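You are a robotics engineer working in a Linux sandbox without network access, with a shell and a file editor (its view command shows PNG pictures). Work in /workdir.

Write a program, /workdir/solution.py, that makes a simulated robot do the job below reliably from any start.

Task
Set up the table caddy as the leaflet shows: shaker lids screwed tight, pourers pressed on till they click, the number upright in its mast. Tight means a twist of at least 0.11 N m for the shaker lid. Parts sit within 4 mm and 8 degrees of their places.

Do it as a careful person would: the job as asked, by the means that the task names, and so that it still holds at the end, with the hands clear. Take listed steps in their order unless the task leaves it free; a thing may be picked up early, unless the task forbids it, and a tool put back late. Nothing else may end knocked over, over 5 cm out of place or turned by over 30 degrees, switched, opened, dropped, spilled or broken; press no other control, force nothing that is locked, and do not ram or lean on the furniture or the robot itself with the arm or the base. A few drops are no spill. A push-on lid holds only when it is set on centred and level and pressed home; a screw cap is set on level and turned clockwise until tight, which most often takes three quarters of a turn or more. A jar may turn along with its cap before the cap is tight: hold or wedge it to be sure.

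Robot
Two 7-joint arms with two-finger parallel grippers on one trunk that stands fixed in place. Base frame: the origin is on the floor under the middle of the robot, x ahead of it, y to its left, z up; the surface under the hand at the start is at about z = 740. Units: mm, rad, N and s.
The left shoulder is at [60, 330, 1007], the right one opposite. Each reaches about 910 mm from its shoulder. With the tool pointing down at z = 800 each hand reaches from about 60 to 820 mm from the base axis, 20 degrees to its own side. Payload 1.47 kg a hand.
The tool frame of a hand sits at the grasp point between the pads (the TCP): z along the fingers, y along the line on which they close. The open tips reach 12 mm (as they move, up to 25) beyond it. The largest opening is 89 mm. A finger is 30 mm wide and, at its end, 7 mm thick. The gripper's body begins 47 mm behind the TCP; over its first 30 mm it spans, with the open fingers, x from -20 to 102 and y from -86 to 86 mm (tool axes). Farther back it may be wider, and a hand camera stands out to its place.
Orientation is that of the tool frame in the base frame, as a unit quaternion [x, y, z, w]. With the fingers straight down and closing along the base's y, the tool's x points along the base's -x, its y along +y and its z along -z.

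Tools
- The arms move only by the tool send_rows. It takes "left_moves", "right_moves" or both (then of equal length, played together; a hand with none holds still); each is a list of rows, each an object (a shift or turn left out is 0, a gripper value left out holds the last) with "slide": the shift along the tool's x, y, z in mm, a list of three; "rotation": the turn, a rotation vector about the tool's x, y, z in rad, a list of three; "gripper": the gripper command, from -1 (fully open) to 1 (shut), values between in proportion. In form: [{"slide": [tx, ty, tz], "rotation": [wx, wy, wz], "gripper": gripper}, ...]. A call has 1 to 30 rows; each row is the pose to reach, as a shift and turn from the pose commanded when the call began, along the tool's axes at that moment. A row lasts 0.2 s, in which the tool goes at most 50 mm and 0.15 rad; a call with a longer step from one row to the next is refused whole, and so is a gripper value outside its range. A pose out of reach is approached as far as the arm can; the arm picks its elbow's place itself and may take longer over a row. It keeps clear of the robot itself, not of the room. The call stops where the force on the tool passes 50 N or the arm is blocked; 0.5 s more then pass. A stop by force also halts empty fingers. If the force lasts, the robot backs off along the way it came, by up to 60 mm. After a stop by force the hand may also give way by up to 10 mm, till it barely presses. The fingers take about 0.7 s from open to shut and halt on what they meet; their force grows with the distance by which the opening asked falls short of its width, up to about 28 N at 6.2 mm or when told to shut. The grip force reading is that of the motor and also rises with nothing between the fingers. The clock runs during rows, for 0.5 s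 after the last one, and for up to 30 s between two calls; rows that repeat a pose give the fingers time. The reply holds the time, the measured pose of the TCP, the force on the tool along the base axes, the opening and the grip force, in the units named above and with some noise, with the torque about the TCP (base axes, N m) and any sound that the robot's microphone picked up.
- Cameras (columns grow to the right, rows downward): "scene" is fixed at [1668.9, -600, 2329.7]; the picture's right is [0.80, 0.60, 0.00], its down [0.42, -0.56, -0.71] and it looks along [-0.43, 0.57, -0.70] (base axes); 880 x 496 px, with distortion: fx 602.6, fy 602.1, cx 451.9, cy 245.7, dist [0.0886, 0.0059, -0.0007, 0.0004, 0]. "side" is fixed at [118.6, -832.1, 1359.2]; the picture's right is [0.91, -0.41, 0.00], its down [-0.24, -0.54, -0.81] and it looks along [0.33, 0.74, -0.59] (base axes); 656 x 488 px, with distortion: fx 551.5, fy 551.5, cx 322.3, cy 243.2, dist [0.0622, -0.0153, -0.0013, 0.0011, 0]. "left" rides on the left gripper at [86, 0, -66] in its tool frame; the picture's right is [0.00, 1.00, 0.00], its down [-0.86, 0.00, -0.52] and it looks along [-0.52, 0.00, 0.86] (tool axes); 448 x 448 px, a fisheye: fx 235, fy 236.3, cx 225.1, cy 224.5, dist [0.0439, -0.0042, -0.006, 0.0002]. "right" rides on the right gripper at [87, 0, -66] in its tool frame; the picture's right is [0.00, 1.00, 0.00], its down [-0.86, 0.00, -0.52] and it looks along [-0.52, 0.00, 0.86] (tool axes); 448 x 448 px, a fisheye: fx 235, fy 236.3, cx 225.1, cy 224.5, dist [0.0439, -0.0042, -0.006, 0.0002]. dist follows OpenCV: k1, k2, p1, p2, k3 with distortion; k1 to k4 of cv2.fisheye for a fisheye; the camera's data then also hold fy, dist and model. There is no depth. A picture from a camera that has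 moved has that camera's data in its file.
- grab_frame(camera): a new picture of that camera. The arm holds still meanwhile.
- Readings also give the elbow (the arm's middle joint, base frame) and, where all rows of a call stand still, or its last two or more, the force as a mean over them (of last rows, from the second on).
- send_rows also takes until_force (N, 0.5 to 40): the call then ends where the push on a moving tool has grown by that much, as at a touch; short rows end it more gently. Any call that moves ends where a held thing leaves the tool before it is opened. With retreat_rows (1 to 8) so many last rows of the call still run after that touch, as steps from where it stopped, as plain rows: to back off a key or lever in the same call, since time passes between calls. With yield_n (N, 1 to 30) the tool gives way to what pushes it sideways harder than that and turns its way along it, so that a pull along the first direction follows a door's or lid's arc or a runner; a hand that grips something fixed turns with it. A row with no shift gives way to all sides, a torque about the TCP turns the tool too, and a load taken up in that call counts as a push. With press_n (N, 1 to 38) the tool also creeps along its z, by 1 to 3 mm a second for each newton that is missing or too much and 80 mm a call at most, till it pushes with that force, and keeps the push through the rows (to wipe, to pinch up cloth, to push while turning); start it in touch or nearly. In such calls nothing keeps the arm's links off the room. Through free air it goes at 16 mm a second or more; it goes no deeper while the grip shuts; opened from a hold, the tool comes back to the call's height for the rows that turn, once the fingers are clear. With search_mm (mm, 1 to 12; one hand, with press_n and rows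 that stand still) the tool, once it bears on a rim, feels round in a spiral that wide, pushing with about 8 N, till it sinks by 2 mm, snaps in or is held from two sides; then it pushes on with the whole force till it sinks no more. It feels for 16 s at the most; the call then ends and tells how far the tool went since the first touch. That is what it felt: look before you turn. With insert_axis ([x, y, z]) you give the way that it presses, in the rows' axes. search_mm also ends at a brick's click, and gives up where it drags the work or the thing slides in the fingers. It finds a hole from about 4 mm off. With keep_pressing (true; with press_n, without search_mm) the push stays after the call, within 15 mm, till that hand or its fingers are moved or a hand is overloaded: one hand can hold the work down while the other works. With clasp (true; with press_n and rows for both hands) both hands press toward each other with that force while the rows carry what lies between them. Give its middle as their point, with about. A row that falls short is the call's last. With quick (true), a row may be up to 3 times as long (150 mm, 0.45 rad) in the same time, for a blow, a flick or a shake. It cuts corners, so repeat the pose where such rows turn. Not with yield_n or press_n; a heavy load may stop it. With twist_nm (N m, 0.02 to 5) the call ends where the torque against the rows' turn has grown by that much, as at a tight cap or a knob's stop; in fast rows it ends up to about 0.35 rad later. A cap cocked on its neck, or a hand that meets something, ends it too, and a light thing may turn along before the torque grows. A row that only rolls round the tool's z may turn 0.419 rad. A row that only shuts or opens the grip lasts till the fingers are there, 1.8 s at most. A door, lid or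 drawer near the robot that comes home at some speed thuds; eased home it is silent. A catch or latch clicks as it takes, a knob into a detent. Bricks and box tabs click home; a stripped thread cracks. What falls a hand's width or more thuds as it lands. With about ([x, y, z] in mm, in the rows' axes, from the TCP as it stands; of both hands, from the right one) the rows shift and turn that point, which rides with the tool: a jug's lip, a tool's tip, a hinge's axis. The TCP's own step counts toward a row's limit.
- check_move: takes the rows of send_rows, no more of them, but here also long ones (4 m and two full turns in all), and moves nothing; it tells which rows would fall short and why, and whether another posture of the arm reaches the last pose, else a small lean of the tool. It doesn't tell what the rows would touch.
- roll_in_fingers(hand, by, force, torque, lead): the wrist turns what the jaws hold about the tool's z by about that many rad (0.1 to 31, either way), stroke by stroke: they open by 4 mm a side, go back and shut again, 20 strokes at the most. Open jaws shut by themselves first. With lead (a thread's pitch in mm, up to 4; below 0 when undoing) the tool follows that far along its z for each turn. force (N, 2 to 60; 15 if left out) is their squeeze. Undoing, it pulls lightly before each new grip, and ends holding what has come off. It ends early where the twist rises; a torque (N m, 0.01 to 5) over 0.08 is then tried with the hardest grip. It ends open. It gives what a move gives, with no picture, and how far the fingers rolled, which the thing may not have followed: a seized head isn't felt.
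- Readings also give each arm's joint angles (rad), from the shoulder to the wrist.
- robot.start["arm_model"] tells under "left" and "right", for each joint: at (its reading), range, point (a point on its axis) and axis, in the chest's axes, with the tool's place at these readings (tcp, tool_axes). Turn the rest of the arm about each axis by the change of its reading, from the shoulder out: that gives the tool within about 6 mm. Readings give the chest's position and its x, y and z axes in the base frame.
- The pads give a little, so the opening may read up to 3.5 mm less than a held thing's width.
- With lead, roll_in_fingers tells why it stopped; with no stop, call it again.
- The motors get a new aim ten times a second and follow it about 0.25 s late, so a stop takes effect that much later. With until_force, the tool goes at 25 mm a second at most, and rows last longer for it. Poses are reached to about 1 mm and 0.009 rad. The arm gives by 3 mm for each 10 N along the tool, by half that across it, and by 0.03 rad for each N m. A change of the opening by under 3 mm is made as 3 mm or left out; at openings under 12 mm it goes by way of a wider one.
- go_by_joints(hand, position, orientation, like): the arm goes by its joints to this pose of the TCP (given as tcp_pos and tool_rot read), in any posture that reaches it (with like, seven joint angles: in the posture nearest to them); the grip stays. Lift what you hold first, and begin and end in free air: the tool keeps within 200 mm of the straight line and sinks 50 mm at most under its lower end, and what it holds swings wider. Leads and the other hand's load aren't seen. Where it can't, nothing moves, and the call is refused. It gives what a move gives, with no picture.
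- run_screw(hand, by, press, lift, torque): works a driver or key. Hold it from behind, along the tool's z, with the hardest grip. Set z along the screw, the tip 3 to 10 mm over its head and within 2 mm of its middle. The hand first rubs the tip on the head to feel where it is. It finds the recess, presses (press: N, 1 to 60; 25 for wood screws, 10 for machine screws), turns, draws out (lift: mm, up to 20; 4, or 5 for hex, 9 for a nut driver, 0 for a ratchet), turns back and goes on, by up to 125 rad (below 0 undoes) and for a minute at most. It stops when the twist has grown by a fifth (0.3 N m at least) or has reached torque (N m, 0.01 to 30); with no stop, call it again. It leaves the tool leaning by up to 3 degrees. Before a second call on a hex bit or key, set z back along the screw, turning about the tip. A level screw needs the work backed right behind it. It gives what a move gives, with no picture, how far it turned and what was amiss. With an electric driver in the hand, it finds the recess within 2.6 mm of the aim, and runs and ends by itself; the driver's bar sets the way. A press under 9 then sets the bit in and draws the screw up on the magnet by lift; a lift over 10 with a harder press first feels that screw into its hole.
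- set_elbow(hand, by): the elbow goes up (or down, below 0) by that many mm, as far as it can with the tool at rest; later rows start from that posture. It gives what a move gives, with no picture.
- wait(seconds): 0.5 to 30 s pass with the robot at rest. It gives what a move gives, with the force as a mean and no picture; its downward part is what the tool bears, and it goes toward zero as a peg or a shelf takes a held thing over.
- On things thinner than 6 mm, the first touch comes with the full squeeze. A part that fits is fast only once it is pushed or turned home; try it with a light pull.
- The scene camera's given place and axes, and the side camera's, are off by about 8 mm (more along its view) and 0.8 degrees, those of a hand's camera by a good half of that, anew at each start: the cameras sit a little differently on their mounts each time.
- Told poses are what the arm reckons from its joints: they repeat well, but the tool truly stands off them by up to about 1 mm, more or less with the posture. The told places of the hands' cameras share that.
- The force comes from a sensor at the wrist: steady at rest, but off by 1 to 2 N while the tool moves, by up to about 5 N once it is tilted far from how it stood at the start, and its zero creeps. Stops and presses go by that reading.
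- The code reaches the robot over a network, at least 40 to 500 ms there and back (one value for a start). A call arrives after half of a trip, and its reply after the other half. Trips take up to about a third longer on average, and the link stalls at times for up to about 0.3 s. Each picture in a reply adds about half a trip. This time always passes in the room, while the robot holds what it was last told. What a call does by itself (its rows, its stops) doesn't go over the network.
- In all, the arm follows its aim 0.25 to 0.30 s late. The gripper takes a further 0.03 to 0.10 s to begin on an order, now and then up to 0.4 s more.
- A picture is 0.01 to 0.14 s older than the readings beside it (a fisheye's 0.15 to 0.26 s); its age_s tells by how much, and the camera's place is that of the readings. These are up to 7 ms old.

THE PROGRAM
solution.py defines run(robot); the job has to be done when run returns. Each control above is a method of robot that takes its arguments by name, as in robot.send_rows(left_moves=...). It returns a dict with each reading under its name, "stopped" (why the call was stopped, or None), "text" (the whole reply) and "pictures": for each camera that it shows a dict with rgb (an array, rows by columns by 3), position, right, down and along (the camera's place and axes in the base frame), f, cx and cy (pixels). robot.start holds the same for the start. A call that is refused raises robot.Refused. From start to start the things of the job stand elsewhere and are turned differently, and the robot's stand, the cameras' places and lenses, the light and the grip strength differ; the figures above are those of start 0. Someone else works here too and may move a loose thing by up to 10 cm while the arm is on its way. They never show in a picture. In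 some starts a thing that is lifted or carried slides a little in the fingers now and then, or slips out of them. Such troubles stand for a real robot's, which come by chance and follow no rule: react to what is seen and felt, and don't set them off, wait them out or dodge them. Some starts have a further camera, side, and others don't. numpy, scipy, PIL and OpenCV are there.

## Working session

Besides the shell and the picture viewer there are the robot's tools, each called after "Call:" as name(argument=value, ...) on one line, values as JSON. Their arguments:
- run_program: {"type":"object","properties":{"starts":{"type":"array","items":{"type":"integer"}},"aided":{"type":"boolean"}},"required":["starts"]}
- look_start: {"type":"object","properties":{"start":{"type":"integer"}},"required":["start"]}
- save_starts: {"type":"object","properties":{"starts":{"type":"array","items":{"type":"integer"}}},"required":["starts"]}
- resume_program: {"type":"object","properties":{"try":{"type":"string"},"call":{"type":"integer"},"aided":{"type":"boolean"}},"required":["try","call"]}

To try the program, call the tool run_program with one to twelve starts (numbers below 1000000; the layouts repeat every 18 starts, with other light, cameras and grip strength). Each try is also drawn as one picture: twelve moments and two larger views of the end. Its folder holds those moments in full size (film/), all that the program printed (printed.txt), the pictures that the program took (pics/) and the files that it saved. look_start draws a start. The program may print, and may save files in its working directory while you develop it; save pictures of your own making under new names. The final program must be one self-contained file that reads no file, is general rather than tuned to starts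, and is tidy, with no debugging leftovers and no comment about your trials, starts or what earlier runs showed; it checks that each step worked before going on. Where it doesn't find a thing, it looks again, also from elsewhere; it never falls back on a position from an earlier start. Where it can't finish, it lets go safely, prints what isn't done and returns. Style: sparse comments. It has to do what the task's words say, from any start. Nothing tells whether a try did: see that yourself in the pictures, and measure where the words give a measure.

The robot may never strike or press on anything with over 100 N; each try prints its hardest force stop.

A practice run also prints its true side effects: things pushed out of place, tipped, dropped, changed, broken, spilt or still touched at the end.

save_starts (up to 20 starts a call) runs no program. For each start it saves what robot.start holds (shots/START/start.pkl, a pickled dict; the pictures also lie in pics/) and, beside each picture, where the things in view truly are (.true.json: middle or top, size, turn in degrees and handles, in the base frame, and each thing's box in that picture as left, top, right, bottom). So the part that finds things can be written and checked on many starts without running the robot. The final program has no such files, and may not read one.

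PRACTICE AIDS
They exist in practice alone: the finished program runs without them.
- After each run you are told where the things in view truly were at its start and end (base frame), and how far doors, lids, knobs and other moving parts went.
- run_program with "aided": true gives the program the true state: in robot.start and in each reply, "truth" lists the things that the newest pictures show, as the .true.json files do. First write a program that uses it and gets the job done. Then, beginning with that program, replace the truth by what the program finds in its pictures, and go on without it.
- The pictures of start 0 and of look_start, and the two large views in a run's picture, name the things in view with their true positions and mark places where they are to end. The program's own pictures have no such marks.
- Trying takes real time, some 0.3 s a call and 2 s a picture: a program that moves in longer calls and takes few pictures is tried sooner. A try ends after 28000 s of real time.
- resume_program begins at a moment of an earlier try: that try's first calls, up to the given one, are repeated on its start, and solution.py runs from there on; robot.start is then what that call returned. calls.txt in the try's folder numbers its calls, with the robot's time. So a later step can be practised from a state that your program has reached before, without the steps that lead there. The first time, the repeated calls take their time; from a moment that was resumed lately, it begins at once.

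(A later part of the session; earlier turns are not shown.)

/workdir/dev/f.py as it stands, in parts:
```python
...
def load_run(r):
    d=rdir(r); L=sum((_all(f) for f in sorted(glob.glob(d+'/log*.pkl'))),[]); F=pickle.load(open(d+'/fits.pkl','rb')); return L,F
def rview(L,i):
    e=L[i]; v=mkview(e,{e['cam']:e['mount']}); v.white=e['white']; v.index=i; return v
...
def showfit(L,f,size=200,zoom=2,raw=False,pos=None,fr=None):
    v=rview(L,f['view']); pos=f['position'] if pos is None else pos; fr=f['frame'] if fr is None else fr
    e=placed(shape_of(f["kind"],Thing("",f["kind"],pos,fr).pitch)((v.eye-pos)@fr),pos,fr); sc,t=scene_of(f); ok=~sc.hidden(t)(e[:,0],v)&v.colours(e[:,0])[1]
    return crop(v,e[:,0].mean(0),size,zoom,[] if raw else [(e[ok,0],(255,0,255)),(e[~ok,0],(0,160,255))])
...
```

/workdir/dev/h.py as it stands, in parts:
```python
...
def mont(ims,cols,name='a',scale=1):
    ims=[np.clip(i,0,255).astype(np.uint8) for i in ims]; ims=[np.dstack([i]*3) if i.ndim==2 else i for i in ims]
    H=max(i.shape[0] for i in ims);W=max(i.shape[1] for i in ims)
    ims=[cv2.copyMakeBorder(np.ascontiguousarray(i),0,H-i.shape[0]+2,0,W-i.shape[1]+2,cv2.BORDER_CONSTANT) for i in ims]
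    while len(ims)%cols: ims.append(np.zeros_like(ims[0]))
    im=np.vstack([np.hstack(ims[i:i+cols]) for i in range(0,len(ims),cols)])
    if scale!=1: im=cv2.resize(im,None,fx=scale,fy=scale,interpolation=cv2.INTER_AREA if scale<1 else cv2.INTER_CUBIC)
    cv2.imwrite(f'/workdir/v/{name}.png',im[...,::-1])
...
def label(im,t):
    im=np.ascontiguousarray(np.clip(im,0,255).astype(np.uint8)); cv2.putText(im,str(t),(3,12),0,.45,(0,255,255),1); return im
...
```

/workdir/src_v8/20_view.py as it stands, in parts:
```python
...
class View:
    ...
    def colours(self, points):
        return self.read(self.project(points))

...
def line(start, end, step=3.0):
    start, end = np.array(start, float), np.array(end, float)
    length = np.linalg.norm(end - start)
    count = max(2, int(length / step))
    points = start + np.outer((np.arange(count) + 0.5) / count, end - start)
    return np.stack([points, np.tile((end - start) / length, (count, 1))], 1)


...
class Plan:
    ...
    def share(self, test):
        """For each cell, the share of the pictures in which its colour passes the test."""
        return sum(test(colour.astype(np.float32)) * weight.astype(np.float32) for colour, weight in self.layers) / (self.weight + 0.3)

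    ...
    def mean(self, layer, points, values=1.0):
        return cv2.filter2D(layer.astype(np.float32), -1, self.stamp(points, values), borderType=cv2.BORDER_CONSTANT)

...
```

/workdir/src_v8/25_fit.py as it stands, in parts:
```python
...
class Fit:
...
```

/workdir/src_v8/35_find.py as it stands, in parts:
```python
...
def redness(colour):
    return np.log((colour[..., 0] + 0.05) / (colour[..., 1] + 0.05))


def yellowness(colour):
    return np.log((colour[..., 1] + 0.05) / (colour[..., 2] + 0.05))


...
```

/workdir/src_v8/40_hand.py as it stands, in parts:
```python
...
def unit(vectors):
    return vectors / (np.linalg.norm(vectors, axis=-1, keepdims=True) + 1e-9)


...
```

```bash
cd /workdir && ./n.sh 046; ./n.sh 046_start8 s | tail -40; ls; cat n.sh
```

```text
--- /workdir/runs/046_start0
[84 165s] REFUSED send_rows row 1 steps farther than a row can; nothing moved;[84 165s] end real 258;
--- /workdir/runs/046_start10
[88 143s] DROP lean [([683.0, -148.0, 816.0], 10)];[201 323s] DROP card [ 525.4 -147.1  991.8    0.4    0. ];[204 326s] DROP at [ 563. -229.  741.] tilt 90;[204 326s] dropped;[270 409s] == restage card ;[270 409s] == restage card ;[279 462s] no grasp takes the card to its place;[347 543s] == restage card ;[347 543s] == restage card ;[356 594s] no grasp takes the card to its place;[423 680s] == restage card ;[423 680s] == restage card ;[436 736s] no grasp takes the card to its place;[503 818s] == restage card ;[503 818s] == restage card ;[516 875s] no grasp takes the card to its place;[585 959s] == restage card ;[626 1048s] DROP card [ 580.4 -191.3  930.8    0.3    0. ];[629 1051s] DROP at [ 572. -165.  741.] tilt 90;[629 1051s] dropped;[695 1135s] == restage card ;[695 1135s] == restage card ;[695 1135s] no grasp takes the card to its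 place;[699 1171s] end real 1389;
--- /workdir/runs/046_start15
[86 176s] DROP mast [ 508.4 -164.2  953.6    1.6   -0. ];[89 180s] DROP at [ 507. -234.  783.] tilt 77;[89 180s] dropped;[154 286s] not found: mast;[218 421s] not found: mast;[282 556s] not found: mast;[346 690s] not found: mast;[410 825s] not found: mast;[474 961s] not found: mast;[478 999s] end real 1096;
--- /workdir/runs/046_start2
[81 147s] REFUSED send_rows row 1 steps farther than a row can; nothing moved;[81 147s] end real 225;
--- /workdir/runs/046_start3
[86 162s] DROP mast [ 503.  -221.2  951.5    1.6    0. ];[89 166s] DROP at [ 505. -220.  815.] tilt 0;[89 166s] dropped;[169 305s] DROP mast [ 503.2 -220.8  950.8    1.5    0. ];[172 308s] DROP at [ 588. -164.  763.] tilt 81;[172 308s] dropped;[238 404s] not found: mast;[302 528s] not found: mast;[366 645s] not found: mast;[430 768s] not found: mast;[494 891s] not found: mast;[498 928s] end real 1042;
--- /workdir/runs/046_start5
[81 154s] DROP mast [563.6 -94.2 955.4  -0.6   0. ];[84 158s] DROP at [564. -95. 843.] tilt 0;[84 158s] dropped;[148 249s] not found: mast;[212 371s] not found: mast;[276 493s] not found: mast;[339 612s] not found: mast;[403 732s] not found: mast;[467 855s] not found: mast;[471 892s] end real 1041;
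--- /workdir/runs/046_start6
[86 174s] DROP mast [ 691.5 -152.5  953.7    1.5    0.3];[89 177s] DROP at [ 605. -150.  746.] tilt 90;[89 177s] dropped;[154 278s] == restage mast ;[204 399s] DROP mast [ 626.5 -166.6  949.6    1.4    0.3];[207 403s] DROP at [ 575. -253.  746.] tilt 90;[207 403s] dropped;[273 511s] == restage mast ;[349 690s] == inspect;[368 720s] end real 841;
--- /workdir/runs/046_start8
[86 160s] DROP mast [ 726.3 -136.7  939.3    1.1    0.3];[89 164s] DROP at [ 728. -133.  832.] tilt 0;[89 164s] dropped;[243 491s] DROP card [621.2 -68.7 991.5   0.3   0.1];[246 494s] DROP at [ 467. -109.    1.] tilt 90;[246 494s] dropped;[312 594s] not found: card;[377 713s] == inspect;[399 772s] end real 967;
--- /workdir/runs/046_start8
[39 57s] calibrate [ 1.8  1.5 -8.6  0.2  0.4 -0.6]
[70 105s] calibrate [-0.9  3.9  5.9  0.4 -0.5 -0.6]
[70 105s] stock [] caddy(643,13) shelf(1232,14) cabinet(202,-906) leaflet(811,13) holder(722,-190) cheese(493,170) chili(740,278) herbs(595,196) oil(564,320) vinegar(760,165) mast*(738,-147) card*(709,-227) lid(470,-65) lid(669,-413) lid(557,-333) pourer/90(56
[70 105s] == seat_mast mast
[70 105s] TAKE mast right cost 1.9 yaw 70 lean 16 set 4
[86 160s] DROP mast [ 726.3 -136.7  939.3    1.1    0.3]
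[89 164s] DROP at [ 728. -133.  832.] tilt 0
[89 164s] TROUBLE Trouble dropped
[155 259s] stock [] caddy(643,14) shelf(1232,14) cabinet(202,-906) leaflet(811,13) holder(722,-189) cheese(493,170) chili(740,278) herbs(594,196) oil(564,320) vinegar(760,165) card*(708,-227) lid(470,-64) lid(669,-414) lid(557,-333) pourer/90(560,-183) pourer/
[155 259s] == seat_mast mast
[155 259s] TAKE mast right cost 1.9 yaw 70 lean 16 set 4
[178 344s] == caught right
[208 428s] == caught right
[221 457s] == caught right
[229 467s] == slot_card card
[229 467s] TAKE card right cost 1.6 yaw 70 lean 8 set 4
[243 491s] DROP card [621.2 -68.7 991.5   0.3   0.1]
[246 494s] DROP at [ 467. -109.    1.] tilt 90
[246 494s] TROUBLE Trouble dropped
[312 594s] stock ['card'] caddy(644,12) shelf(1232,14) cabinet(202,-906) leaflet(811,13) holder(722,-190) mast*(646,-25) cheese(493,170) chili(740,278) herbs(594,196) oil(564,320) vinegar(760,165) lid(470,-65) lid(669,-413) lid(557,-333) pourer/90(560,-184) po
[312 594s] TROUBLE Trouble not found: card
[377 713s] stock [] caddy(644,12) shelf(1232,14) cabinet(202,-906) leaflet(811,13) holder(722,-189) mast*(646,-25) chili(740,278) cheese(493,170) herbs(595,196) oil(564,320) vinegar(760,165) lid(669,-414) lid(470,-65) lid(557,-333) pourer/90(560,-183) pourer/9
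[377 713s] == inspect
[399 772s] end real 967
dev
lm.py
mont.py
n.sh
notes.txt
pics
runs
shots
solution.py
src
src_v1
src_v2
src_v3
src_v4
src_v5
src_v6
src_v7
src_v8
start0
tool_truth.py
v
#!/bin/bash
# n.sh RUN [from [to]] : brief notes; with from: all lines of these calls
for d in /workdir/runs/$1*; do echo "--- $d"
if [ -z "$2" ]; then grep -E "TROUBLE|DROP|Error|REFUSED|end real|== (restage|follow_caddy|grip_again|put_back|lay_down|inspect)" $d/notes.txt | sed 's/TROUBLE //; s/Trouble //' | cut -c1-110 | tr '\n' ';'; echo
elif [ "$2" = s ]; then grep -E "==|TAKE|TROUBLE|DROP|calibrate|Error|no way|REFUSED|end real|stock" $d/notes.txt | grep -vE "== (bring|confirm|clear)" | awk -v a=${3:-0} -v b=${4:-99999} '{n=substr($1,2)+0; if(n>=a&&n<=b)print}' | cut -c1-260
else awk -v a=$2 -v b=${3:-99999} '{n=substr($1,2)+0; if(n>=a&&n<=b)print}' $d/notes.txt | sed 's/the force on the tool changed by as much as was asked.*/FORCE/; s/  */ /g' | cut -c1-200; fi; done
```

```bash
cd /workdir && grep -E "stock" runs/046_start8/notes.txt | tail -1; awk '{n=substr($1,2)+0; if(n>=377)print}' runs/046_start8/notes.txt | grep -iE "card|shown" | cut -c1-200 | head -40; cat runs/046_start8/printed.txt | tail; cat dev/trace.py; cat dev/f.py
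```

```text
[377 713s] stock [] caddy(644,12) shelf(1232,14) cabinet(202,-906) leaflet(811,13) holder(722,-189) mast*(646,-25) chili(740,278) cheese(493,170) herbs(595,196) oil(564,320) vinegar(760,165) lid(669,-414) lid(470,-65) lid(557,-333) pourer/90(560,-183) pourer/90(537,-463) card*(646,-25)
[377 713s]   fit 221 card v 64 (4, 4, 0, 0, 0, 4) score 0.22 seen 2.63 d [-1.3  2.   0. ] err [ 240.1 -116.   775. ] tilt 0.0/90
[377 713s]   fit 222 card v 64 (4, 4, 0, 0, 0, 4) score 0.23 seen 2.61 d [-2.2 -0.6  0. ] err [ 241.1 -114.4  774.7] tilt 8.5/90
[377 713s]   fit 223 card v 64 (4, 4, 0, 0, 0, 4) score 0.25 seen 2.63 d [0.5 2.  0. ] err [ 240.3 -120.2  774.7] tilt 8.5/90
[377 713s]   fit 224 card v 64 (4, 4, 0, 0, 0, 4) score 0.19 seen 2.49 d [4.5 3.6 0. ] err [ 250.1 -116.   774.7] tilt 8.5/90
[377 713s]   fit 225 card v 64 (4, 4, 0, 0, 0, 4) score 0.21 seen 2.54 d [ 1.4 -1.3  0. ] err [ 248.8 -117.1  774.3] tilt 12.0/90
[377 713s]   fit 226 card v 64 (4, 4, 0, 0, 0, 4) score 0.21 seen 2.57 d [2.8 2.  0. ] err [ 247.6 -121.5  774.3] tilt 12.0/90
[377 713s]   fit 227 card v 64 (4, 4, 0, 0, 0, 4) score 0.34 seen 2.58 d [2.2 0.2 0. ] err [ 239.2 -116.2  774.7] tilt 8.5/90
[377 713s]   fit 228 card v 64 (4, 4, 0, 0, 0, 4) score 0.34 seen 2.59 d [ 1.4 -2.2  0. ] err [ 240.2 -114.2  774.3] tilt 12.0/90
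[377 713s]   fit 229 card v 64 (4, 4, 0, 0, 0, 4) score 0.36 seen 2.61 d [-0.3 -4.   0. ] err [ 235.1 -124.5  774.3] tilt 12.0/90
[377 713s]   fit 230 card v 62 (4, 4, 0, 0, 0, 4) score 0.36 seen 2.81 d [-3.5  1.1  0. ] err [175.8  85.4 906. ] tilt 0.0/90
[377 713s] stock [] caddy(644,12) shelf(1232,14) cabinet(202,-906) leaflet(811,13) holder(722,-189) mast*(646,-25) chili(740,278) cheese(493,170) herbs(595,196) oil(564,320) vinegar(760,165) lid(669,-
[395 764s]   fit 239 card v 70 (4, 4, 0, 0, 0, 4) score 0.44 seen 2.05 d [-3.9  2.1  0. ] err [175.6  86.5 906. ] tilt 0.0/90
Trouble: dropped
Trouble: dropped
Trouble: not found: card
import pickle as _pk, time as _time, traceback as _tb, copy as _cp
np.set_printoptions(precision=1,suppress=True,linewidth=200)
_LOG=[]; _FITS=[]; _F=open('notes.txt','w'); _S={'truth':None,'calls':0,'clock':0}
def note(*a): print(f"[{_S['calls']} {_S['clock']:.0f}s]",*a,file=_F,flush=True)
class _Proxy:
    def __init__(s,r): s._r=r; s.start=r.start; s.Refused=r.Refused
    def __getattr__(s,n):
        def f(**k):
            try: r=getattr(s._r,n)(**k)
            except s.Refused as e: note('REFUSED',n,str(e)[:200]); raise
            _S['calls']+=1; _S['clock']=r.get('clock',_S['clock'])
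            if n=='grab_frame': _S['pic']=r['pictures'][k['camera']]; _S['truth']=r.get('truth')
            elif n=='check_move':
                if 'fall short' in r['text']: note('  check:',r['text'][:260].replace('\n',' '))
            else:
                h='left' if 'left_moves' in k or k.get('hand')=='left' else 'right'; rows=k.get(h+'_moves',[])
                o={a:(np.round(b,2).tolist() if a!='keep_pressing' else b) for a,b in k.items() if not a.endswith('_moves') and a not in('insert_axis','hand','position','orientation','like')}
                if 'position' in k: o['off']=round(float(np.linalg.norm(np.array(r[h+'_tcp_pos'])-k['position'])),1)
                if rows and 'gripper' in rows[0]: o['g']=round(rows[0]['gripper'],2)
                x={a:b for a,b in r.items() if a=='heard' or 'out of reach' in a or 'went since' in a}
                R=Rotation.from_quat(r[h+'_tool_rot']).as_matrix()
                note('   >',h[0],len(rows),o or '',np.array(r[h+'_tcp_pos']),'%.1f %.1f'%(np.degrees(np.arctan2(R[0,1],-R[1,1])),np.degrees(np.arctan2(R[2,0],-R[2,2]))),'F',r[h+'_ft_force'],'Tz',r[h+'_wrist_torque'][2],'w',r[h+'_grip_width'],'j',' '.join('%.1f'%x for x in r[h+'_joint angles']),(r['stopped'] or '').split('):')[-1][:60],x or '')
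            return r
        return f
def _wrap(cls,name,after=None,before=None):
    f=getattr(cls,name) if cls else globals()[name]
    def g(*a,**k):
        if before: before(*a,**k)
        r=f(*a,**k)
        if after: after(r,*a,**k)
        return r
    setattr(cls,name,g) if cls else globals().__setitem__(name,g)
def _put(e):
    with open(f'log{(len(_LOG)-1)//55}.pkl','ab') as f: _pk.dump([e],f)
def _look(v,h):
    v.index=len(_LOG); v.truth=_S['truth']; note('  look',v.index)
    _LOG.append(None); _put(dict(cam=h.name,tag=_S.get('tag',''),pic=_S['pic'],state={k:x for k,x in h.reply.items() if k not in('pictures','truth','text')},truth=_S['truth'],mount=h.mount.copy(),white=v.white))
_NM={'caddy':'table caddy','holder':'number holder','mast':'number mast','card':'table number card','lid':'shaker lid','herbs':'herb shaker'}
def _err(thing,pos,fr,T):
    n=_NM.get(thing.name,thing.name if thing.kind=='pourer' else thing.name+' '+thing.kind); c=[t for t in T or [] if t['name']==n]
    if not c or thing.kind in('leaflet','shelf'): return ''
    mid=pos+fr[:,2]*SOLIDS[thing.kind][-1][4]/2; t=min(c,key=lambda t:np.linalg.norm(mid-t['centre']))
    return f"err {mid-t['centre']} tilt {np.degrees(np.arccos(min(1,fr[2,2]))):.1f}/{t['tilt']}"
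def _track(r,sc,thing,views,span,yaw=0.,start=None):
    v=views[-1]; _FITS.append(dict(view=v.index,views=[w.index for w in views],kind=thing.kind,name=thing.name,position=r.position,frame=r.frame,score=r.score,span=span,yaw=yaw,start=(thing.position,thing.frame),things=[(t.name,t.kind,t.position,t.frame) for t in sc.things if t is not thing]))
    if _S.get('quiet'): return
    note('  fit',len(_FITS)-1,thing.name,'v',v.index,span,'score %.2f seen %.2f'%(r.score,r.seen),'d',(r.position-thing.position)@spin(yaw),_err(thing,r.position,r.frame,v.truth))
def _held(r,sc,hand,view,doubt=0):
    _S['quiet']=False; t=hand.held; F=_FITS[-14:]
    note('  HELD',len(_FITS)-13,t.name,'v',view.index,' '.join('%.2f'%f['score'] for f in F[1::2]),'d',(t.position-hand.tcp-hand.tool@hand.first_hold[0])@spin(hand.pose[3]),_err(t,t.position,t.frame,view.truth))
_wrap(Scene,'measure_held',_held,lambda *a:_S.update(quiet=True))
_wrap(Hand,'look',_look); _wrap(Scene,'track',_track)
_wrap(None,'calibrate',lambda r,*a:note('calibrate',r))
_wrap(Scene,'take_stock',lambda r,sc,views,c:note('stock',sc.lacking(),' '.join(f"{t.name}{'*' if t.base else ''}{'/%d'%t.pitch if t.pitch else ''}({t.position[0]:.0f},{t.position[1]:.0f})" for t in sc.things)))
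_wrap(Worker,'seize',None,lambda s,m:note('TAKE',m.thing.name,m.hand.name,'cost %.1f yaw %.0f lean %.0f set %.0f'%(m.cost,*np.degrees([m.yaw,m.lean,m.set_yaw]))))
_wrap(Worker,'works',lambda r,s,m,g:r or note('  no way',m.thing.name,m.hand.name,'cost %.1f yaw %.0f lean %.0f set %.0f'%(m.cost,*np.degrees([m.yaw,m.lean,m.set_yaw]))))
for _n in('seat_jar','screw_lid','press_pourer','seat_mast','slot_card','put_down','bring','tighten','confirm','enter_slot','inspect','draw_tight','press_home','clear','restage','shift_clear','push_clear','caught','put_back','follow_caddy','grip_again','lay_down'):
    if hasattr(Job,_n): _wrap(Job,_n,None,lambda s,*a,_n=_n,**k:(note('==',_n,*[x if isinstance(x,str) else getattr(x,'name','') for x in a]),_S.update(tag=_n)))
_wrap(Hand,'back_out',None,lambda *a:note('== back_out'))
_wrap(Job,'twist',lambda r,*a:note('  twist %.3f'%r))
def _tinit(s,*a): Exception.__init__(s,*a); _S['quiet']=False; note('TROUBLE',type(s).__name__,getattr(a[0],'name',a[0]) if a else '')
Trouble.__init__=_tinit
_run=run
def run(robot):
    t=_time.time()
    try: _run(_Proxy(robot))
    except Exception: note(_tb.format_exc()); print('EXC',_tb.format_exc()[-300:])
    finally: note('end real %.0f'%(_time.time()-t)); _pk.dump(_FITS,open('fits.pkl','wb'))
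from h import *
def rdir(r): return sorted(glob.glob(f'/workdir/runs/{r}*'))[0]
def _all(f):
    f=open(f,'rb'); L=[]
    while f.peek(1): L+=pickle.load(f)
    return L
def load_run(r):
    d=rdir(r); L=sum((_all(f) for f in sorted(glob.glob(d+'/log*.pkl'))),[]); F=pickle.load(open(d+'/fits.pkl','rb')); return L,F
def rview(L,i):
    e=L[i]; v=mkview(e,{e['cam']:e['mount']}); v.white=e['white']; v.index=i; return v
def scene_of(f):
    sc=Scene(); sc.things=[Thing(*t) for t in f['things']]; t=Thing(f['name'],f['kind'],*f['start']); sc.things.append(t); return sc,t
def showfit(L,f,size=200,zoom=2,raw=False,pos=None,fr=None):
    v=rview(L,f['view']); pos=f['position'] if pos is None else pos; fr=f['frame'] if fr is None else fr
    e=placed(shape_of(f["kind"],Thing("",f["kind"],pos,fr).pitch)((v.eye-pos)@fr),pos,fr); sc,t=scene_of(f); ok=~sc.hidden(t)(e[:,0],v)&v.colours(e[:,0])[1]
    return crop(v,e[:,0].mean(0),size,zoom,[] if raw else [(e[ok,0],(255,0,255)),(e[~ok,0],(0,160,255))])
if __name__=='__main__':
    r,size,zoom,cols,*idx=sys.argv[1:]; L,F=load_run(r); ims=[]
    for i in idx:
        raw=i.endswith('r'); k=int(i.rstrip('r')); ims.append(label(showfit(L,F[k],int(size),int(zoom),raw),f"{k} {F[k]['name']} {F[k]['score']:.2f}"))
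    mont(ims,int(cols))
```

```bash
cd /workdir && cat src/20_view.py; cat dev/ed.py; cat dev/build.py
```

```text
# ---------------------------------------------------------------- pictures

def fingertip(opening):
    return np.sqrt(55 ** 2 - (opening / 2 - 9) ** 2) - 30


def finger_prisms(opening):
    """Corners of the convex pieces of both fingers, in tool axes."""
    pad = [(0, 0), (7.5, 0), (7.5, -38), (0, -38)]
    back = [(7, -12), (13, -12), (22, -42), (0, -52), (0, -38)]
    link = [(0, -45), (22, -38), (42, -54), (42, -76), (-12, -76)]
    return [np.array([(x, side * (opening / 2 + y), fingertip(opening) + z) for y, z in piece for x in (-15, 15)])
            for piece in (pad, back, link) for side in (-1, 1)]


class View:
    """A picture of a hand's fisheye, with the geometry to measure in it."""

    def __init__(self, picture, tcp, tool, opening, mount):
        self.rgb = picture['rgb'].astype(np.float32)
        self.white = np.ones(3, np.float32)
        self.tcp, self.tool = tcp, tool
        frame = np.array([picture['right'], picture['down'], picture['along']], float).T
        self.told = np.array(picture['position'], float), Rotation.from_matrix(frame).as_matrix()
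        self.focal = np.array([picture['f'], picture['fy']])
        self.centre = np.array([picture['cx'], picture['cy']])
        self.dist = np.array(picture['dist'])
        self.correct(mount)
        self.free = np.zeros(self.rgb.shape[:2], np.uint8)
        cv2.circle(self.free, tuple(self.centre.astype(int).tolist()), 236, 1, -1)
        self.free[:3] = self.free[:, :3] = self.free[:, -3:] = self.free[352:] = 0
        for corners in finger_prisms(opening):
            hull = cv2.convexHull(self.project(tcp + corners @ tool.T).astype(np.int32))
            cv2.fillConvexPoly(self.free, hull, 0)
            cv2.polylines(self.free, [hull], True, 0, 18)

    def correct(self, mount):
        """Applies the camera's mounting error: a shift in mm and a turn in hundredths of a rad."""
        place, frame = self.told
        self.eye = place + frame @ mount[:3]
        self.frame = frame @ Rotation.from_rotvec(mount[3:] / 100).as_matrix()

    def project(self, points):
        q = (points - self.eye) @ self.frame
        off = np.hypot(q[..., 0], q[..., 1]) + 1e-9
        angle = np.minimum(np.arctan2(off, q[..., 2]), 1.45)
        bent = angle * np.polyval(np.r_[self.dist[::-1], 1], angle ** 2)
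        return q[..., :2] * (bent / off)[..., None] * self.focal + self.centre

    def read(self, pixels):
        """Colours at these pixels, with the counter as white, and whether the gripper leaves them free."""
        grid = pixels.reshape(-1, pixels.shape[-2], 2).astype(np.float32)
        colour = cv2.remap(self.rgb, grid, None, cv2.INTER_CUBIC) / self.white
        free = cv2.remap(self.free, grid, None, cv2.INTER_NEAREST) > 0
        return np.maximum(colour, 0).reshape(*pixels.shape[:-1], 3), free.reshape(pixels.shape[:-1])

    def colours(self, points):
        return self.read(self.project(points))

    def counter_colours(self):
        x, y = np.meshgrid(*[np.arange(-240, 241, 12.0) + middle for middle in self.eye[:2] - 50 * self.tool[:2, 0]])
        colour, free = self.colours(np.dstack([x, y, np.full_like(x, TABLE)]))
        colour = colour[free] * self.white if free.any() else self.rgb.reshape(-1, 3)
        low, high = np.percentile(colour.sum(1), (50, 85))
        return colour[(colour.sum(1) >= low) & (colour.sum(1) <= high)]

    def balance(self, tint):
        self.white = (tint * np.median(self.counter_colours() / tint)).astype(np.float32)


def ring(radius, z=0.0, centre=(0, 0), step=3.0):
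    """Points and tangents of a level circle."""
    angle = np.linspace(0, 2 * PI, max(12, int(2 * PI * radius / step)), endpoint=False)
    return np.stack([np.array([*centre, z]) + radius * heading(angle), heading(angle + PI / 2)], 1)


def line(start, end, step=3.0):
    start, end = np.array(start, float), np.array(end, float)
    length = np.linalg.norm(end - start)
    count = max(2, int(length / step))
    points = start + np.outer((np.arange(count) + 0.5) / count, end - start)
    return np.stack([points, np.tile((end - start) / length, (count, 1))], 1)


def oblong(length, width, z=0.0, centre=(0, 0), step=3.0):
    corners = [(centre[0] + a * length / 2, centre[1] + b * width / 2, z)
               for a, b in ((1, 1), (-1, 1), (-1, -1), (1, -1))]
    return np.vstack([line(a, b, step) for a, b in zip(corners, corners[1:] + corners[:1])])


def placed(edges, position, frame):
    return edges @ frame.T + np.array([position, np.zeros(3)])


class Plan:
    """The pictures laid over each other on a level plane; what lies in that plane stays sharp."""

    def __init__(self, views, z, step=2.0, area=COUNTER):
        x, y = np.meshgrid(*(np.arange(*bounds, step) for bounds in area))
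        self.step, self.points = step, np.dstack([x, y, np.full_like(x, z)])
        self.layers, self.weight, edges = [], 0, 0
        for view in views:
            colour, free = view.colours(self.points)
            rise = np.maximum(view.eye[2] - z, 1) / np.linalg.norm(self.points - view.eye, axis=2)
            weight = ndimage.minimum_filter(free, 5) * np.clip((rise - 0.45) / 0.35, 0, 1).astype(np.float32)
            smooth = cv2.GaussianBlur(np.log(colour + 0.15), (0, 0), 0.8)
            slope = np.gradient(smooth, axis=1) + 1j * np.gradient(smooth, axis=0)
            edges += weight * (slope ** 2).sum(2) / ((np.abs(slope) ** 2).sum(2) + 0.05 ** 2)
            self.layers.append((colour.astype(np.float16), weight.astype(np.float16)))
            self.weight += weight
        self.edges = edges / (self.weight + 0.5)

    def share(self, test):
        """For each cell, the share of the pictures in which its colour passes the test."""
        return sum(test(colour.astype(np.float32)) * weight.astype(np.float32) for colour, weight in self.layers) / (self.weight + 0.3)

    def stamp(self, points, values):
        size = int(np.abs(points[:, :2]).max() / self.step) + 2
        cells = np.round(points[:, :2] / self.step).astype(int) + size
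        kernel = np.zeros((2 * size + 1, 2 * size + 1), np.float32)
        np.add.at(kernel, (cells[:, 1], cells[:, 0]), values / len(points))
        return kernel

    def mean(self, layer, points, values=1.0):
        return cv2.filter2D(layer.astype(np.float32), -1, self.stamp(points, values), borderType=cv2.BORDER_CONSTANT)

    def match(self, edges):
        """How well the edges in the plane follow this outline, for each place of it."""
        way = -(edges[:, 1, 0] + 1j * edges[:, 1, 1]) ** 2
        return self.mean(self.edges.real, edges[:, 0], way.real) + self.mean(self.edges.imag, edges[:, 0], way.imag)

    def peaks(self, score, count, apart):
        score = score.copy()
        for _ in range(count):
            cell = np.unravel_index(np.argmax(score), score.shape)
            yield cell, score[cell]
            score[np.linalg.norm(self.points - self.points[cell], axis=2) < apart] = -np.inf
def sub(p,a,b,new):
    p='/workdir/'+p; s=open(p).read(); i=s.index(a); j=s.index(b,i) if b else len(s); open(p,'w').write(s[:i]+new+s[j:])
def rep(p,a,b):
    p='/workdir/'+p; s=open(p).read(); assert s.count(a)==1,(p,a,s.count(a)); open(p,'w').write(s.replace(a,b))
B,V,FI,MO,FD,H,S,P,M,J,T='src/10_base.py src/20_view.py src/25_fit.py src/30_models.py src/35_find.py src/40_hand.py src/50_scene.py src/60_plan.py src/70_moves.py src/80_job.py dev/trace.py'.split()
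import glob,sys
def source(extra=(),upto='99'):
    return ''.join(open(f).read() for f in sorted(glob.glob('/workdir/src/*.py')) if f.split('/')[-1][:2]<=upto)+''.join('\n'+open(f).read() for f in extra)
if __name__=='__main__':
    open('/workdir/solution.py','w').write(source(sys.argv[1:]))
```

```bash
cd /workdir/dev && cat > /tmp/a.py <<'E'
from f import *
L,F=load_run('046_start8'); ims=[]
for k in (230,239):
    f=F[k]
    for vi in f['views']:
        g=dict(f,view=vi); ims.append(label(showfit(L,g,140,2),f"{k} v{vi}")); ims.append(showfit(L,g,140,2,True))
mont(ims,6)
E
PYTHONPATH=.:$PYTHONPATH python3 /tmp/a.py; cd ..; for d in runs/04[34]_*; do echo $d $(grep -E "fit [0-9]+ card v [0-9]+ \(4, 4, 0, 0, 0, 4\)" $d/notes.txt | tail -2 | grep -oE "score [0-9.]+ seen [0-9.]+"); done
```

```text
runs/043_start164 score 0.40 seen 2.63 score 0.44 seen 2.32
runs/043_start166 score 0.53 seen 0.67 score 0.71 seen 2.31
runs/043_start167 score 0.78 seen 0.88 score 0.66 seen 2.13
runs/043_start168 score 0.53 seen 0.76 score 0.53 seen 1.79
runs/043_start170 score 0.77 seen 0.88 score 0.67 seen 1.83
runs/043_start171 score 0.84 seen 0.67 score 0.73 seen 0.70
runs/043_start172 score 0.75 seen 0.88 score 0.73 seen 2.31
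runs/043_start173 score 0.78 seen 0.88 score 0.83 seen 2.10
runs/044_start162 score 0.72 seen 0.88 score 0.62 seen 2.13
runs/044_start163 score 0.82 seen 0.67 score 0.69 seen 2.10
runs/044_start164 score 0.75 seen 0.88 score 0.49 seen 2.37
runs/044_start165 score 0.75 seen 0.86 score 0.46 seen 2.11
runs/044_start169 score 0.69 seen 1.97 score 0.66 seen 1.97
runs/044_start174 score 0.54 seen 0.76 score 0.62 seen 2.10
runs/044_start177 score 0.79 seen 0.88 score 0.69 seen 2.10
runs/044_start178 score 0.79 seen 0.88 score 0.70 seen 2.10
```

View /workdir/v/a.png

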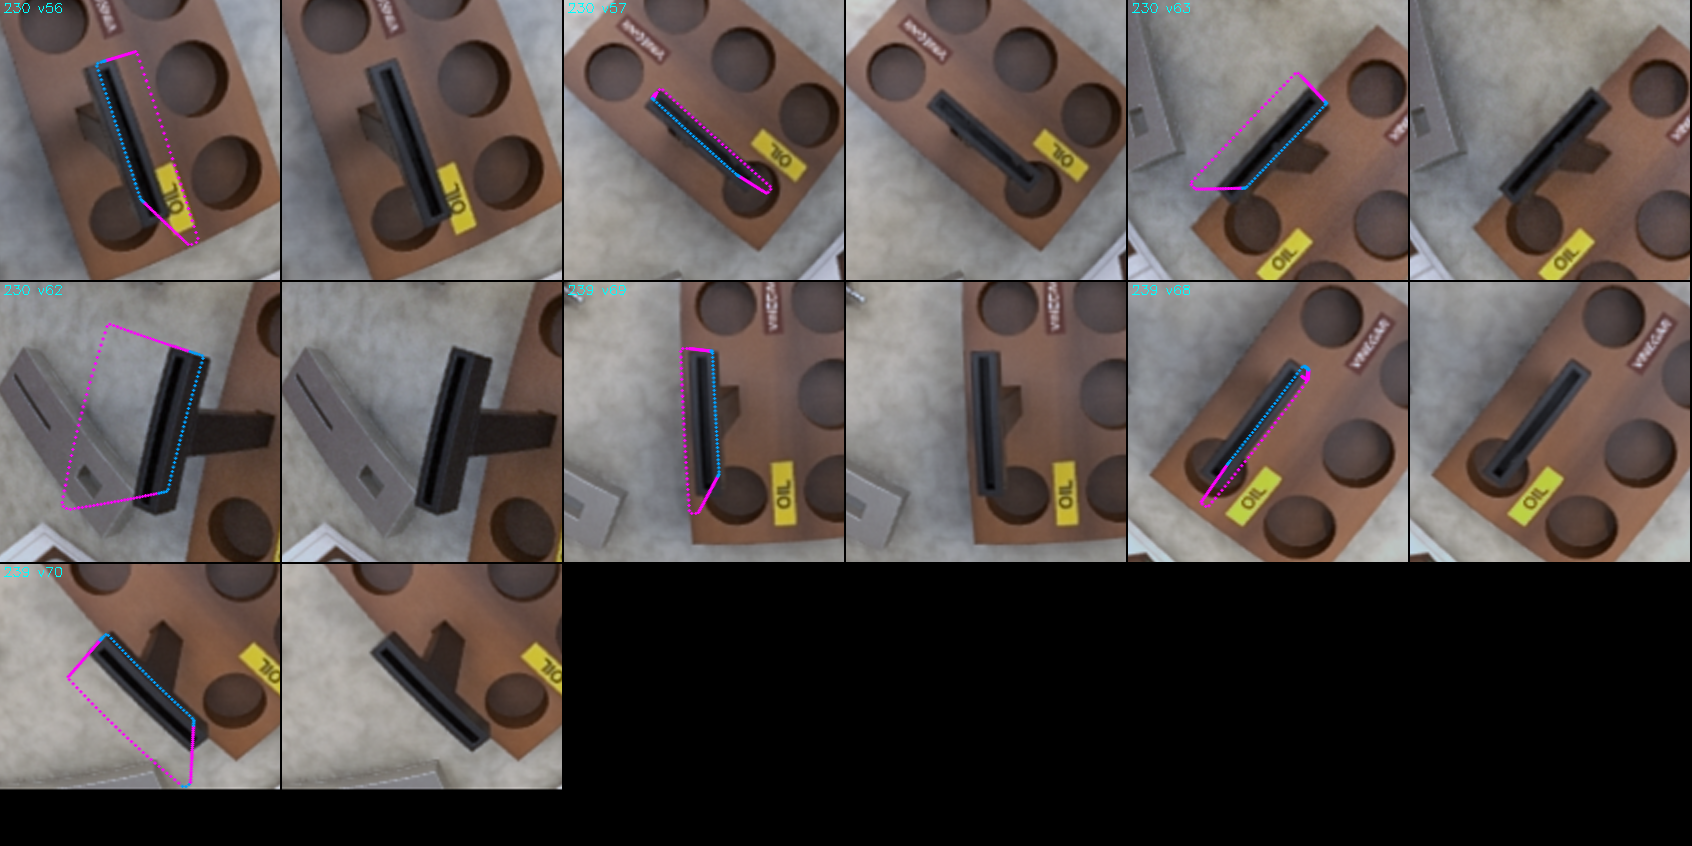

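```bash
cd /workdir/dev && cat > /tmp/a.py <<'E'
from f import *
import os
def test(views,found):
    out=[]
    for view in views:
        bands = [line((-26, y, 55), (26, y, 55))[:, 0] for y in (-2.5, -1.5, 1.5, 2.5)]
        red=max(share([view], found, band, lambda colour: redness(colour) > 0.2) for band in bands)
        face=np.vstack([line((x,0,22),(x,0,44))[:,0] for x in (-25,-22,22,25)])
        c,fr=view.colours(found.position+face@found.frame.T)
        eye=unit((view.eye-found.position-35*found.frame[:,2]))@found.frame
        m=np.median(c[fr],0) if fr.any() else np.zeros(3)
        out.append('[%.2f r%.1f L%.2f %.2f %.2f]'%(abs(eye[1]),red,m.mean(),redness(m),yellowness(m)))
    return ' '.join(out)
ims=[]
for d in sorted(glob.glob('/workdir/runs/04[34]_*'))+['/workdir/runs/046_start8','/workdir/runs/046_start10']:
    r=os.path.basename(d); L,F=load_run(r)
    ks=[k for k,f in enumerate(F) if f['kind']=='card' and len(f['views'])>1 and abs(f['start'][1][2,2]-1)<1e-4]
    for k in ks[:2]+ks[-2:] if '046' in r else ks[:2]+ks[-1:]:
        f=F[k]; views=[rview(L,i) for i in f['views']]
        found=Fit(None,0,0,f['position'],f['frame'])
        print(r[4:],k,'z%.0f'%f['position'][2],'%.2f'%f['score'],test(views,found))
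    ims.append(showfit(L,F[ks[-1]],120,2,True))
mont(ims,6)
E
PYTHONPATH=.:$PYTHONPATH python3 /tmp/a.py
```

```text
start164 7 z745 0.43 [0.32 r0.0 L0.75 0.30 0.00] [0.51 r0.0 L0.61 0.22 -0.03] [0.71 r0.8 L0.88 0.04 0.01] [0.16 r0.0 L0.78 0.07 -0.00]
start164 11 z745 0.40 [0.37 r0.9 L0.81 -0.00 0.01] [0.52 r1.0 L0.94 0.02 0.02] [0.30 r0.4 L0.83 0.02 -0.04] [0.70 r1.0 L0.79 0.04 0.01]
start164 68 z745 0.44 [0.37 r1.0 L0.77 0.01 0.03] [0.54 r1.0 L1.00 0.02 0.02] [0.25 r0.5 L0.80 0.04 -0.04] [0.73 r1.0 L0.83 0.04 0.01]
start166 7 z745 0.45 [0.18 r0.7 L0.89 0.07 -0.01] [0.03 r0.0 L1.35 -0.06 -0.12] [0.11 r0.2 L0.89 -0.01 0.01] [0.49 r0.0 L0.82 0.27 -0.04]
start166 439 z876 0.71 [0.00 r0.2 L1.54 -0.04 -0.05] [0.15 r0.9 L0.75 0.10 -0.06] [0.36 r0.8 L0.90 0.01 -0.02]
start166 439 z876 0.71 [0.00 r0.2 L1.54 -0.04 -0.05] [0.15 r0.9 L0.75 0.10 -0.06] [0.36 r0.8 L0.90 0.01 -0.02]
start167 7 z745 0.63 [0.18 r0.0 L0.72 0.17 0.03] [0.37 r1.0 L0.80 0.02 -0.04] [0.63 r1.0 L0.91 0.01 -0.01] [0.31 r1.0 L0.73 0.02 -0.06]
start167 268 z745 0.62 [0.28 r1.0 L0.88 0.06 -0.02] [0.42 r1.0 L0.91 0.03 -0.00] [0.46 r1.0 L0.68 0.03 -0.10] [0.64 r1.0 L0.94 0.01 0.00]
start167 454 z876 0.66 [0.03 r0.0 L0.93 -0.01 -0.07] [0.17 r1.0 L0.47 0.15 0.13] [0.37 r0.9 L0.62 0.08 0.01]
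start168 7 z745 0.65 [0.02 r0.0 L1.16 -0.01 -0.01] [0.18 r1.0 L0.95 0.01 0.03] [0.35 r0.1 L0.73 0.15 0.02] [0.43 r1.0 L0.98 0.01 -0.02]
start168 444 z876 0.53 [0.31 r0.9 L0.93 0.02 -0.01] [0.38 r1.0 L0.86 -0.02 -0.05] [0.39 r0.9 L1.17 -0.00 0.00]
start168 444 z876 0.53 [0.31 r0.9 L0.93 0.02 -0.01] [0.38 r1.0 L0.86 -0.02 -0.05] [0.39 r0.9 L1.17 -0.00 0.00]
start170 7 z745 0.63 [0.01 r0.0 L1.11 -0.04 -0.07] [0.43 r0.9 L0.98 0.02 0.01] [0.11 r0.1 L0.91 -0.01 -0.04] [0.30 r1.0 L0.72 -0.01 -0.03]
start170 424 z876 0.67 [0.17 r0.9 L0.89 0.04 0.02] [0.04 r0.0 L1.05 -0.01 -0.02] [0.38 r1.0 L0.95 0.01 0.00]
start170 424 z876 0.67 [0.17 r0.9 L0.89 0.04 0.02] [0.04 r0.0 L1.05 -0.01 -0.02] [0.38 r1.0 L0.95 0.01 0.00]
start171 7 z745 0.63 [0.10 r0.0 L1.00 -0.02 -0.03] [0.08 r0.0 L0.76 0.04 -0.01] [0.14 r0.0 L0.66 0.01 -0.04] [0.42 r0.4 L0.78 0.29 0.00]
start171 15 z745 0.61 [0.02 r0.0 L1.01 0.00 -0.03] [0.13 r0.4 L0.95 0.08 -0.02] [0.30 r1.0 L0.91 0.04 -0.01] [0.05 r0.0 L0.65 0.04 -0.06]
start171 15 z745 0.61 [0.02 r0.0 L1.01 0.00 -0.03] [0.13 r0.4 L0.95 0.08 -0.02] [0.30 r1.0 L0.91 0.04 -0.01] [0.05 r0.0 L0.65 0.04 -0.06]
start172 7 z745 0.62 [0.34 r0.0 L0.95 -0.04 -0.06] [0.44 r1.0 L1.04 -0.01 -0.01] [0.56 r1.0 L0.91 0.00 -0.01] [0.48 r1.0 L1.02 0.00 0.01]
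start172 110 z745 0.56 [0.41 r1.0 L1.03 -0.00 -0.01] [0.46 r1.0 L0.90 0.00 0.00] [0.67 r1.0 L1.04 0.01 0.02] [0.48 r1.0 L1.06 0.00 -0.00]
start172 459 z876 0.73 [0.00 r0.0 L1.55 -0.13 -0.06] [0.17 r0.9 L0.92 0.02 -0.00] [0.39 r0.8 L0.88 0.04 0.04]
start173 7 z745 0.60 [0.06 r0.0 L1.18 -0.06 -0.11] [0.22 r0.9 L1.05 -0.00 -0.01] [0.36 r0.0 L0.81 0.15 -0.02] [0.48 r0.0 L0.82 0.31 -0.01]
start173 430 z876 0.83 [0.18 r0.8 L0.89 0.06 -0.01] [0.26 r0.8 L1.30 0.02 0.00] [0.24 r0.7 L0.89 -0.00 -0.05]
start173 430 z876 0.83 [0.18 r0.8 L0.89 0.06 -0.01] [0.26 r0.8 L1.30 0.02 0.00] [0.24 r0.7 L0.89 -0.00 -0.05]
start162 7 z745 0.54 [0.11 r0.0 L0.93 0.07 -0.02] [0.28 r0.0 L1.02 0.08 -0.03] [0.53 r0.0 L0.84 0.35 -0.03] [0.37 r0.0 L0.73 0.15 -0.03]
start162 17 z745 0.56 [0.18 r0.2 L0.88 0.09 0.00] [0.27 r1.0 L1.01 0.03 0.00] [0.48 r1.0 L0.82 0.04 -0.04] [0.30 r1.0 L0.85 0.02 -0.07]
start162 451 z876 0.62 [0.01 r0.1 L1.64 -0.08 -0.05] [0.20 r0.9 L0.96 0.03 -0.01] [0.37 r1.0 L0.86 0.01 0.02]
start163 7 z745 0.64 [0.10 r0.0 L0.65 0.02 -0.04] [0.22 r0.9 L1.00 0.00 0.02] [0.44 r1.0 L0.88 -0.01 -0.01] [0.47 r0.9 L0.60 0.21 -0.01]
start163 496 z876 0.69 [0.24 r1.0 L0.86 0.04 -0.03] [0.31 r0.9 L1.25 0.02 -0.01] [0.33 r0.8 L0.87 -0.01 -0.05]
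start163 496 z876 0.69 [0.24 r1.0 L0.86 0.04 -0.03] [0.31 r0.9 L1.25 0.02 -0.01] [0.33 r0.8 L0.87 -0.01 -0.05]
start164 7 z745 0.59 [0.33 r0.0 L0.98 0.10 -0.02] [0.53 r0.0 L0.72 0.28 0.01] [0.72 r0.2 L0.85 0.18 0.02] [0.15 r0.0 L0.61 0.02 0.03]
start164 13 z745 0.63 [0.41 r1.0 L0.89 0.05 0.02] [0.54 r1.0 L0.98 0.03 0.01] [0.25 r1.0 L0.84 0.02 -0.05]
start164 480 z876 0.49 [0.03 r0.5 L0.91 -0.02 -0.02] [0.20 r0.6 L0.52 0.10 0.05] [0.41 r0.9 L0.63 0.09 0.03]
start165 7 z745 0.55 [0.09 r0.0 L0.88 0.02 0.00] [0.08 r0.0 L1.35 -0.15 -0.11] [0.17 r0.1 L0.82 0.17 0.05] [0.41 r0.0 L0.87 0.24 -0.01]
start165 364 z745 0.61 [0.05 r0.0 L1.05 -0.02 0.00] [0.15 r0.1 L0.86 0.09 0.01] [0.32 r1.0 L0.82 0.06 0.03] [0.12 r0.0 L0.73 0.05 -0.06]
start165 436 z876 0.46 [0.22 r0.9 L0.62 0.04 0.08] [0.15 r0.9 L0.65 0.07 0.08] [0.13 r0.5 L0.52 0.02 0.08]
start169 7 z745 0.68 [0.36 r1.0 L0.85 -0.01 -0.02] [0.52 r0.9 L0.87 0.00 -0.01] [0.30 r1.0 L0.79 0.02 -0.01]
start169 81 z745 0.68 [0.44 r1.0 L1.00 0.04 0.00] [0.55 r1.0 L1.08 0.02 -0.01] [0.40 r1.0 L0.93 0.01 -0.06]
start169 458 z745 0.66 [0.43 r1.0 L0.96 0.02 -0.00] [0.54 r1.0 L1.05 0.01 -0.00] [0.39 r1.0 L0.90 0.00 -0.06]
start174 7 z745 0.51 [0.06 r0.0 L1.23 0.01 -0.02] [0.30 r1.0 L0.95 0.05 0.00] [0.19 r0.9 L0.52 0.12 0.03] [0.08 r0.6 L0.19 0.06 -0.07]
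start174 288 z745 0.55 [0.03 r0.0 L1.18 -0.01 -0.04] [0.13 r0.5 L0.48 0.17 0.12] [0.31 r1.0 L1.02 0.01 0.00] [0.17 r0.8 L0.85 0.07 0.02]
start174 586 z876 0.62 [0.13 r0.8 L0.83 0.01 -0.02] [0.20 r1.0 L0.80 0.01 -0.02] [0.22 r1.0 L1.05 0.02 0.01]
start177 7 z745 0.64 [0.08 r0.0 L0.96 -0.02 -0.06] [0.26 r0.9 L1.01 -0.00 -0.02] [0.30 r0.9 L0.74 0.09 -0.05] [0.53 r0.9 L1.01 0.02 -0.01]
start177 423 z876 0.69 [0.13 r0.8 L0.67 0.10 -0.10] [0.20 r1.0 L1.11 0.04 0.03] [0.22 r1.0 L0.76 0.04 -0.07]
start177 423 z876 0.69 [0.13 r0.8 L0.67 0.10 -0.10] [0.20 r1.0 L1.11 0.04 0.03] [0.22 r1.0 L0.76 0.04 -0.07]
start178 7 z745 0.63 [0.20 r0.1 L0.88 0.00 -0.05] [0.04 r0.0 L0.83 -0.01 -0.10] [0.50 r0.0 L0.84 0.08 -0.06] [0.27 r0.0 L0.70 0.09 -0.03]
start178 411 z876 0.70 [0.15 r0.9 L0.73 0.08 -0.04] [0.21 r1.0 L1.12 0.00 0.02] [0.23 r0.9 L0.81 0.02 -0.09]
start178 411 z876 0.70 [0.15 r0.9 L0.73 0.08 -0.04] [0.21 r1.0 L1.12 0.00 0.02] [0.23 r0.9 L0.81 0.02 -0.09]
start8 15 z745 0.65 [0.01 r0.0 L1.20 -0.06 -0.09] [0.44 r1.0 L0.91 0.00 0.01] [0.11 r0.2 L0.99 0.03 0.01] [0.30 r1.0 L0.74 -0.01 -0.03]
start8 53 z745 0.63 [0.07 r0.0 L0.89 0.03 0.02] [0.50 r0.9 L1.02 0.02 0.02] [0.39 r1.0 L0.89 -0.01 -0.06] [0.11 r0.0 L0.99 0.06 0.01]
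start8 230 z876 0.36 [0.18 r0.6 L0.43 0.02 -0.06] [0.05 r0.3 L0.20 0.02 -0.10] [0.26 r0.0 L0.30 -0.01 -0.08] [0.55 r0.0 L0.69 0.00 -0.05]
start8 239 z876 0.44 [0.16 r0.4 L0.16 -0.01 -0.11] [0.03 r1.0 L0.41 -0.03 -0.11] [0.36 r0.0 L0.63 0.01 0.00]
start10 15 z745 0.54 [0.36 r0.9 L1.04 0.04 -0.01] [0.48 r0.0 L0.88 0.27 -0.03] [0.59 r0.5 L1.03 0.07 -0.04] [0.49 r1.0 L1.08 -0.01 -0.01]
start10 53 z745 0.56 [0.35 r1.0 L1.04 0.03 -0.01] [0.46 r1.0 L0.94 -0.00 -0.03] [0.46 r1.0 L1.04 0.03 -0.01] [0.58 r1.0 L1.05 0.02 -0.02]
start10 229 z745 0.15 [0.35 r0.0 L0.92 -0.03 -0.07] [0.47 r0.0 L0.68 0.03 -0.01] [0.58 r0.0 L0.80 0.00 -0.03] [0.49 r0.0 L0.89 -0.01 -0.04]
start10 238 z876 0.29 [0.21 r0.5 L0.26 -0.03 -0.13] [0.20 r0.5 L0.25 0.02 -0.08] [0.02 r0.1 L0.16 0.03 -0.11] [0.33 r0.0 L0.33 0.02 -0.09]
```

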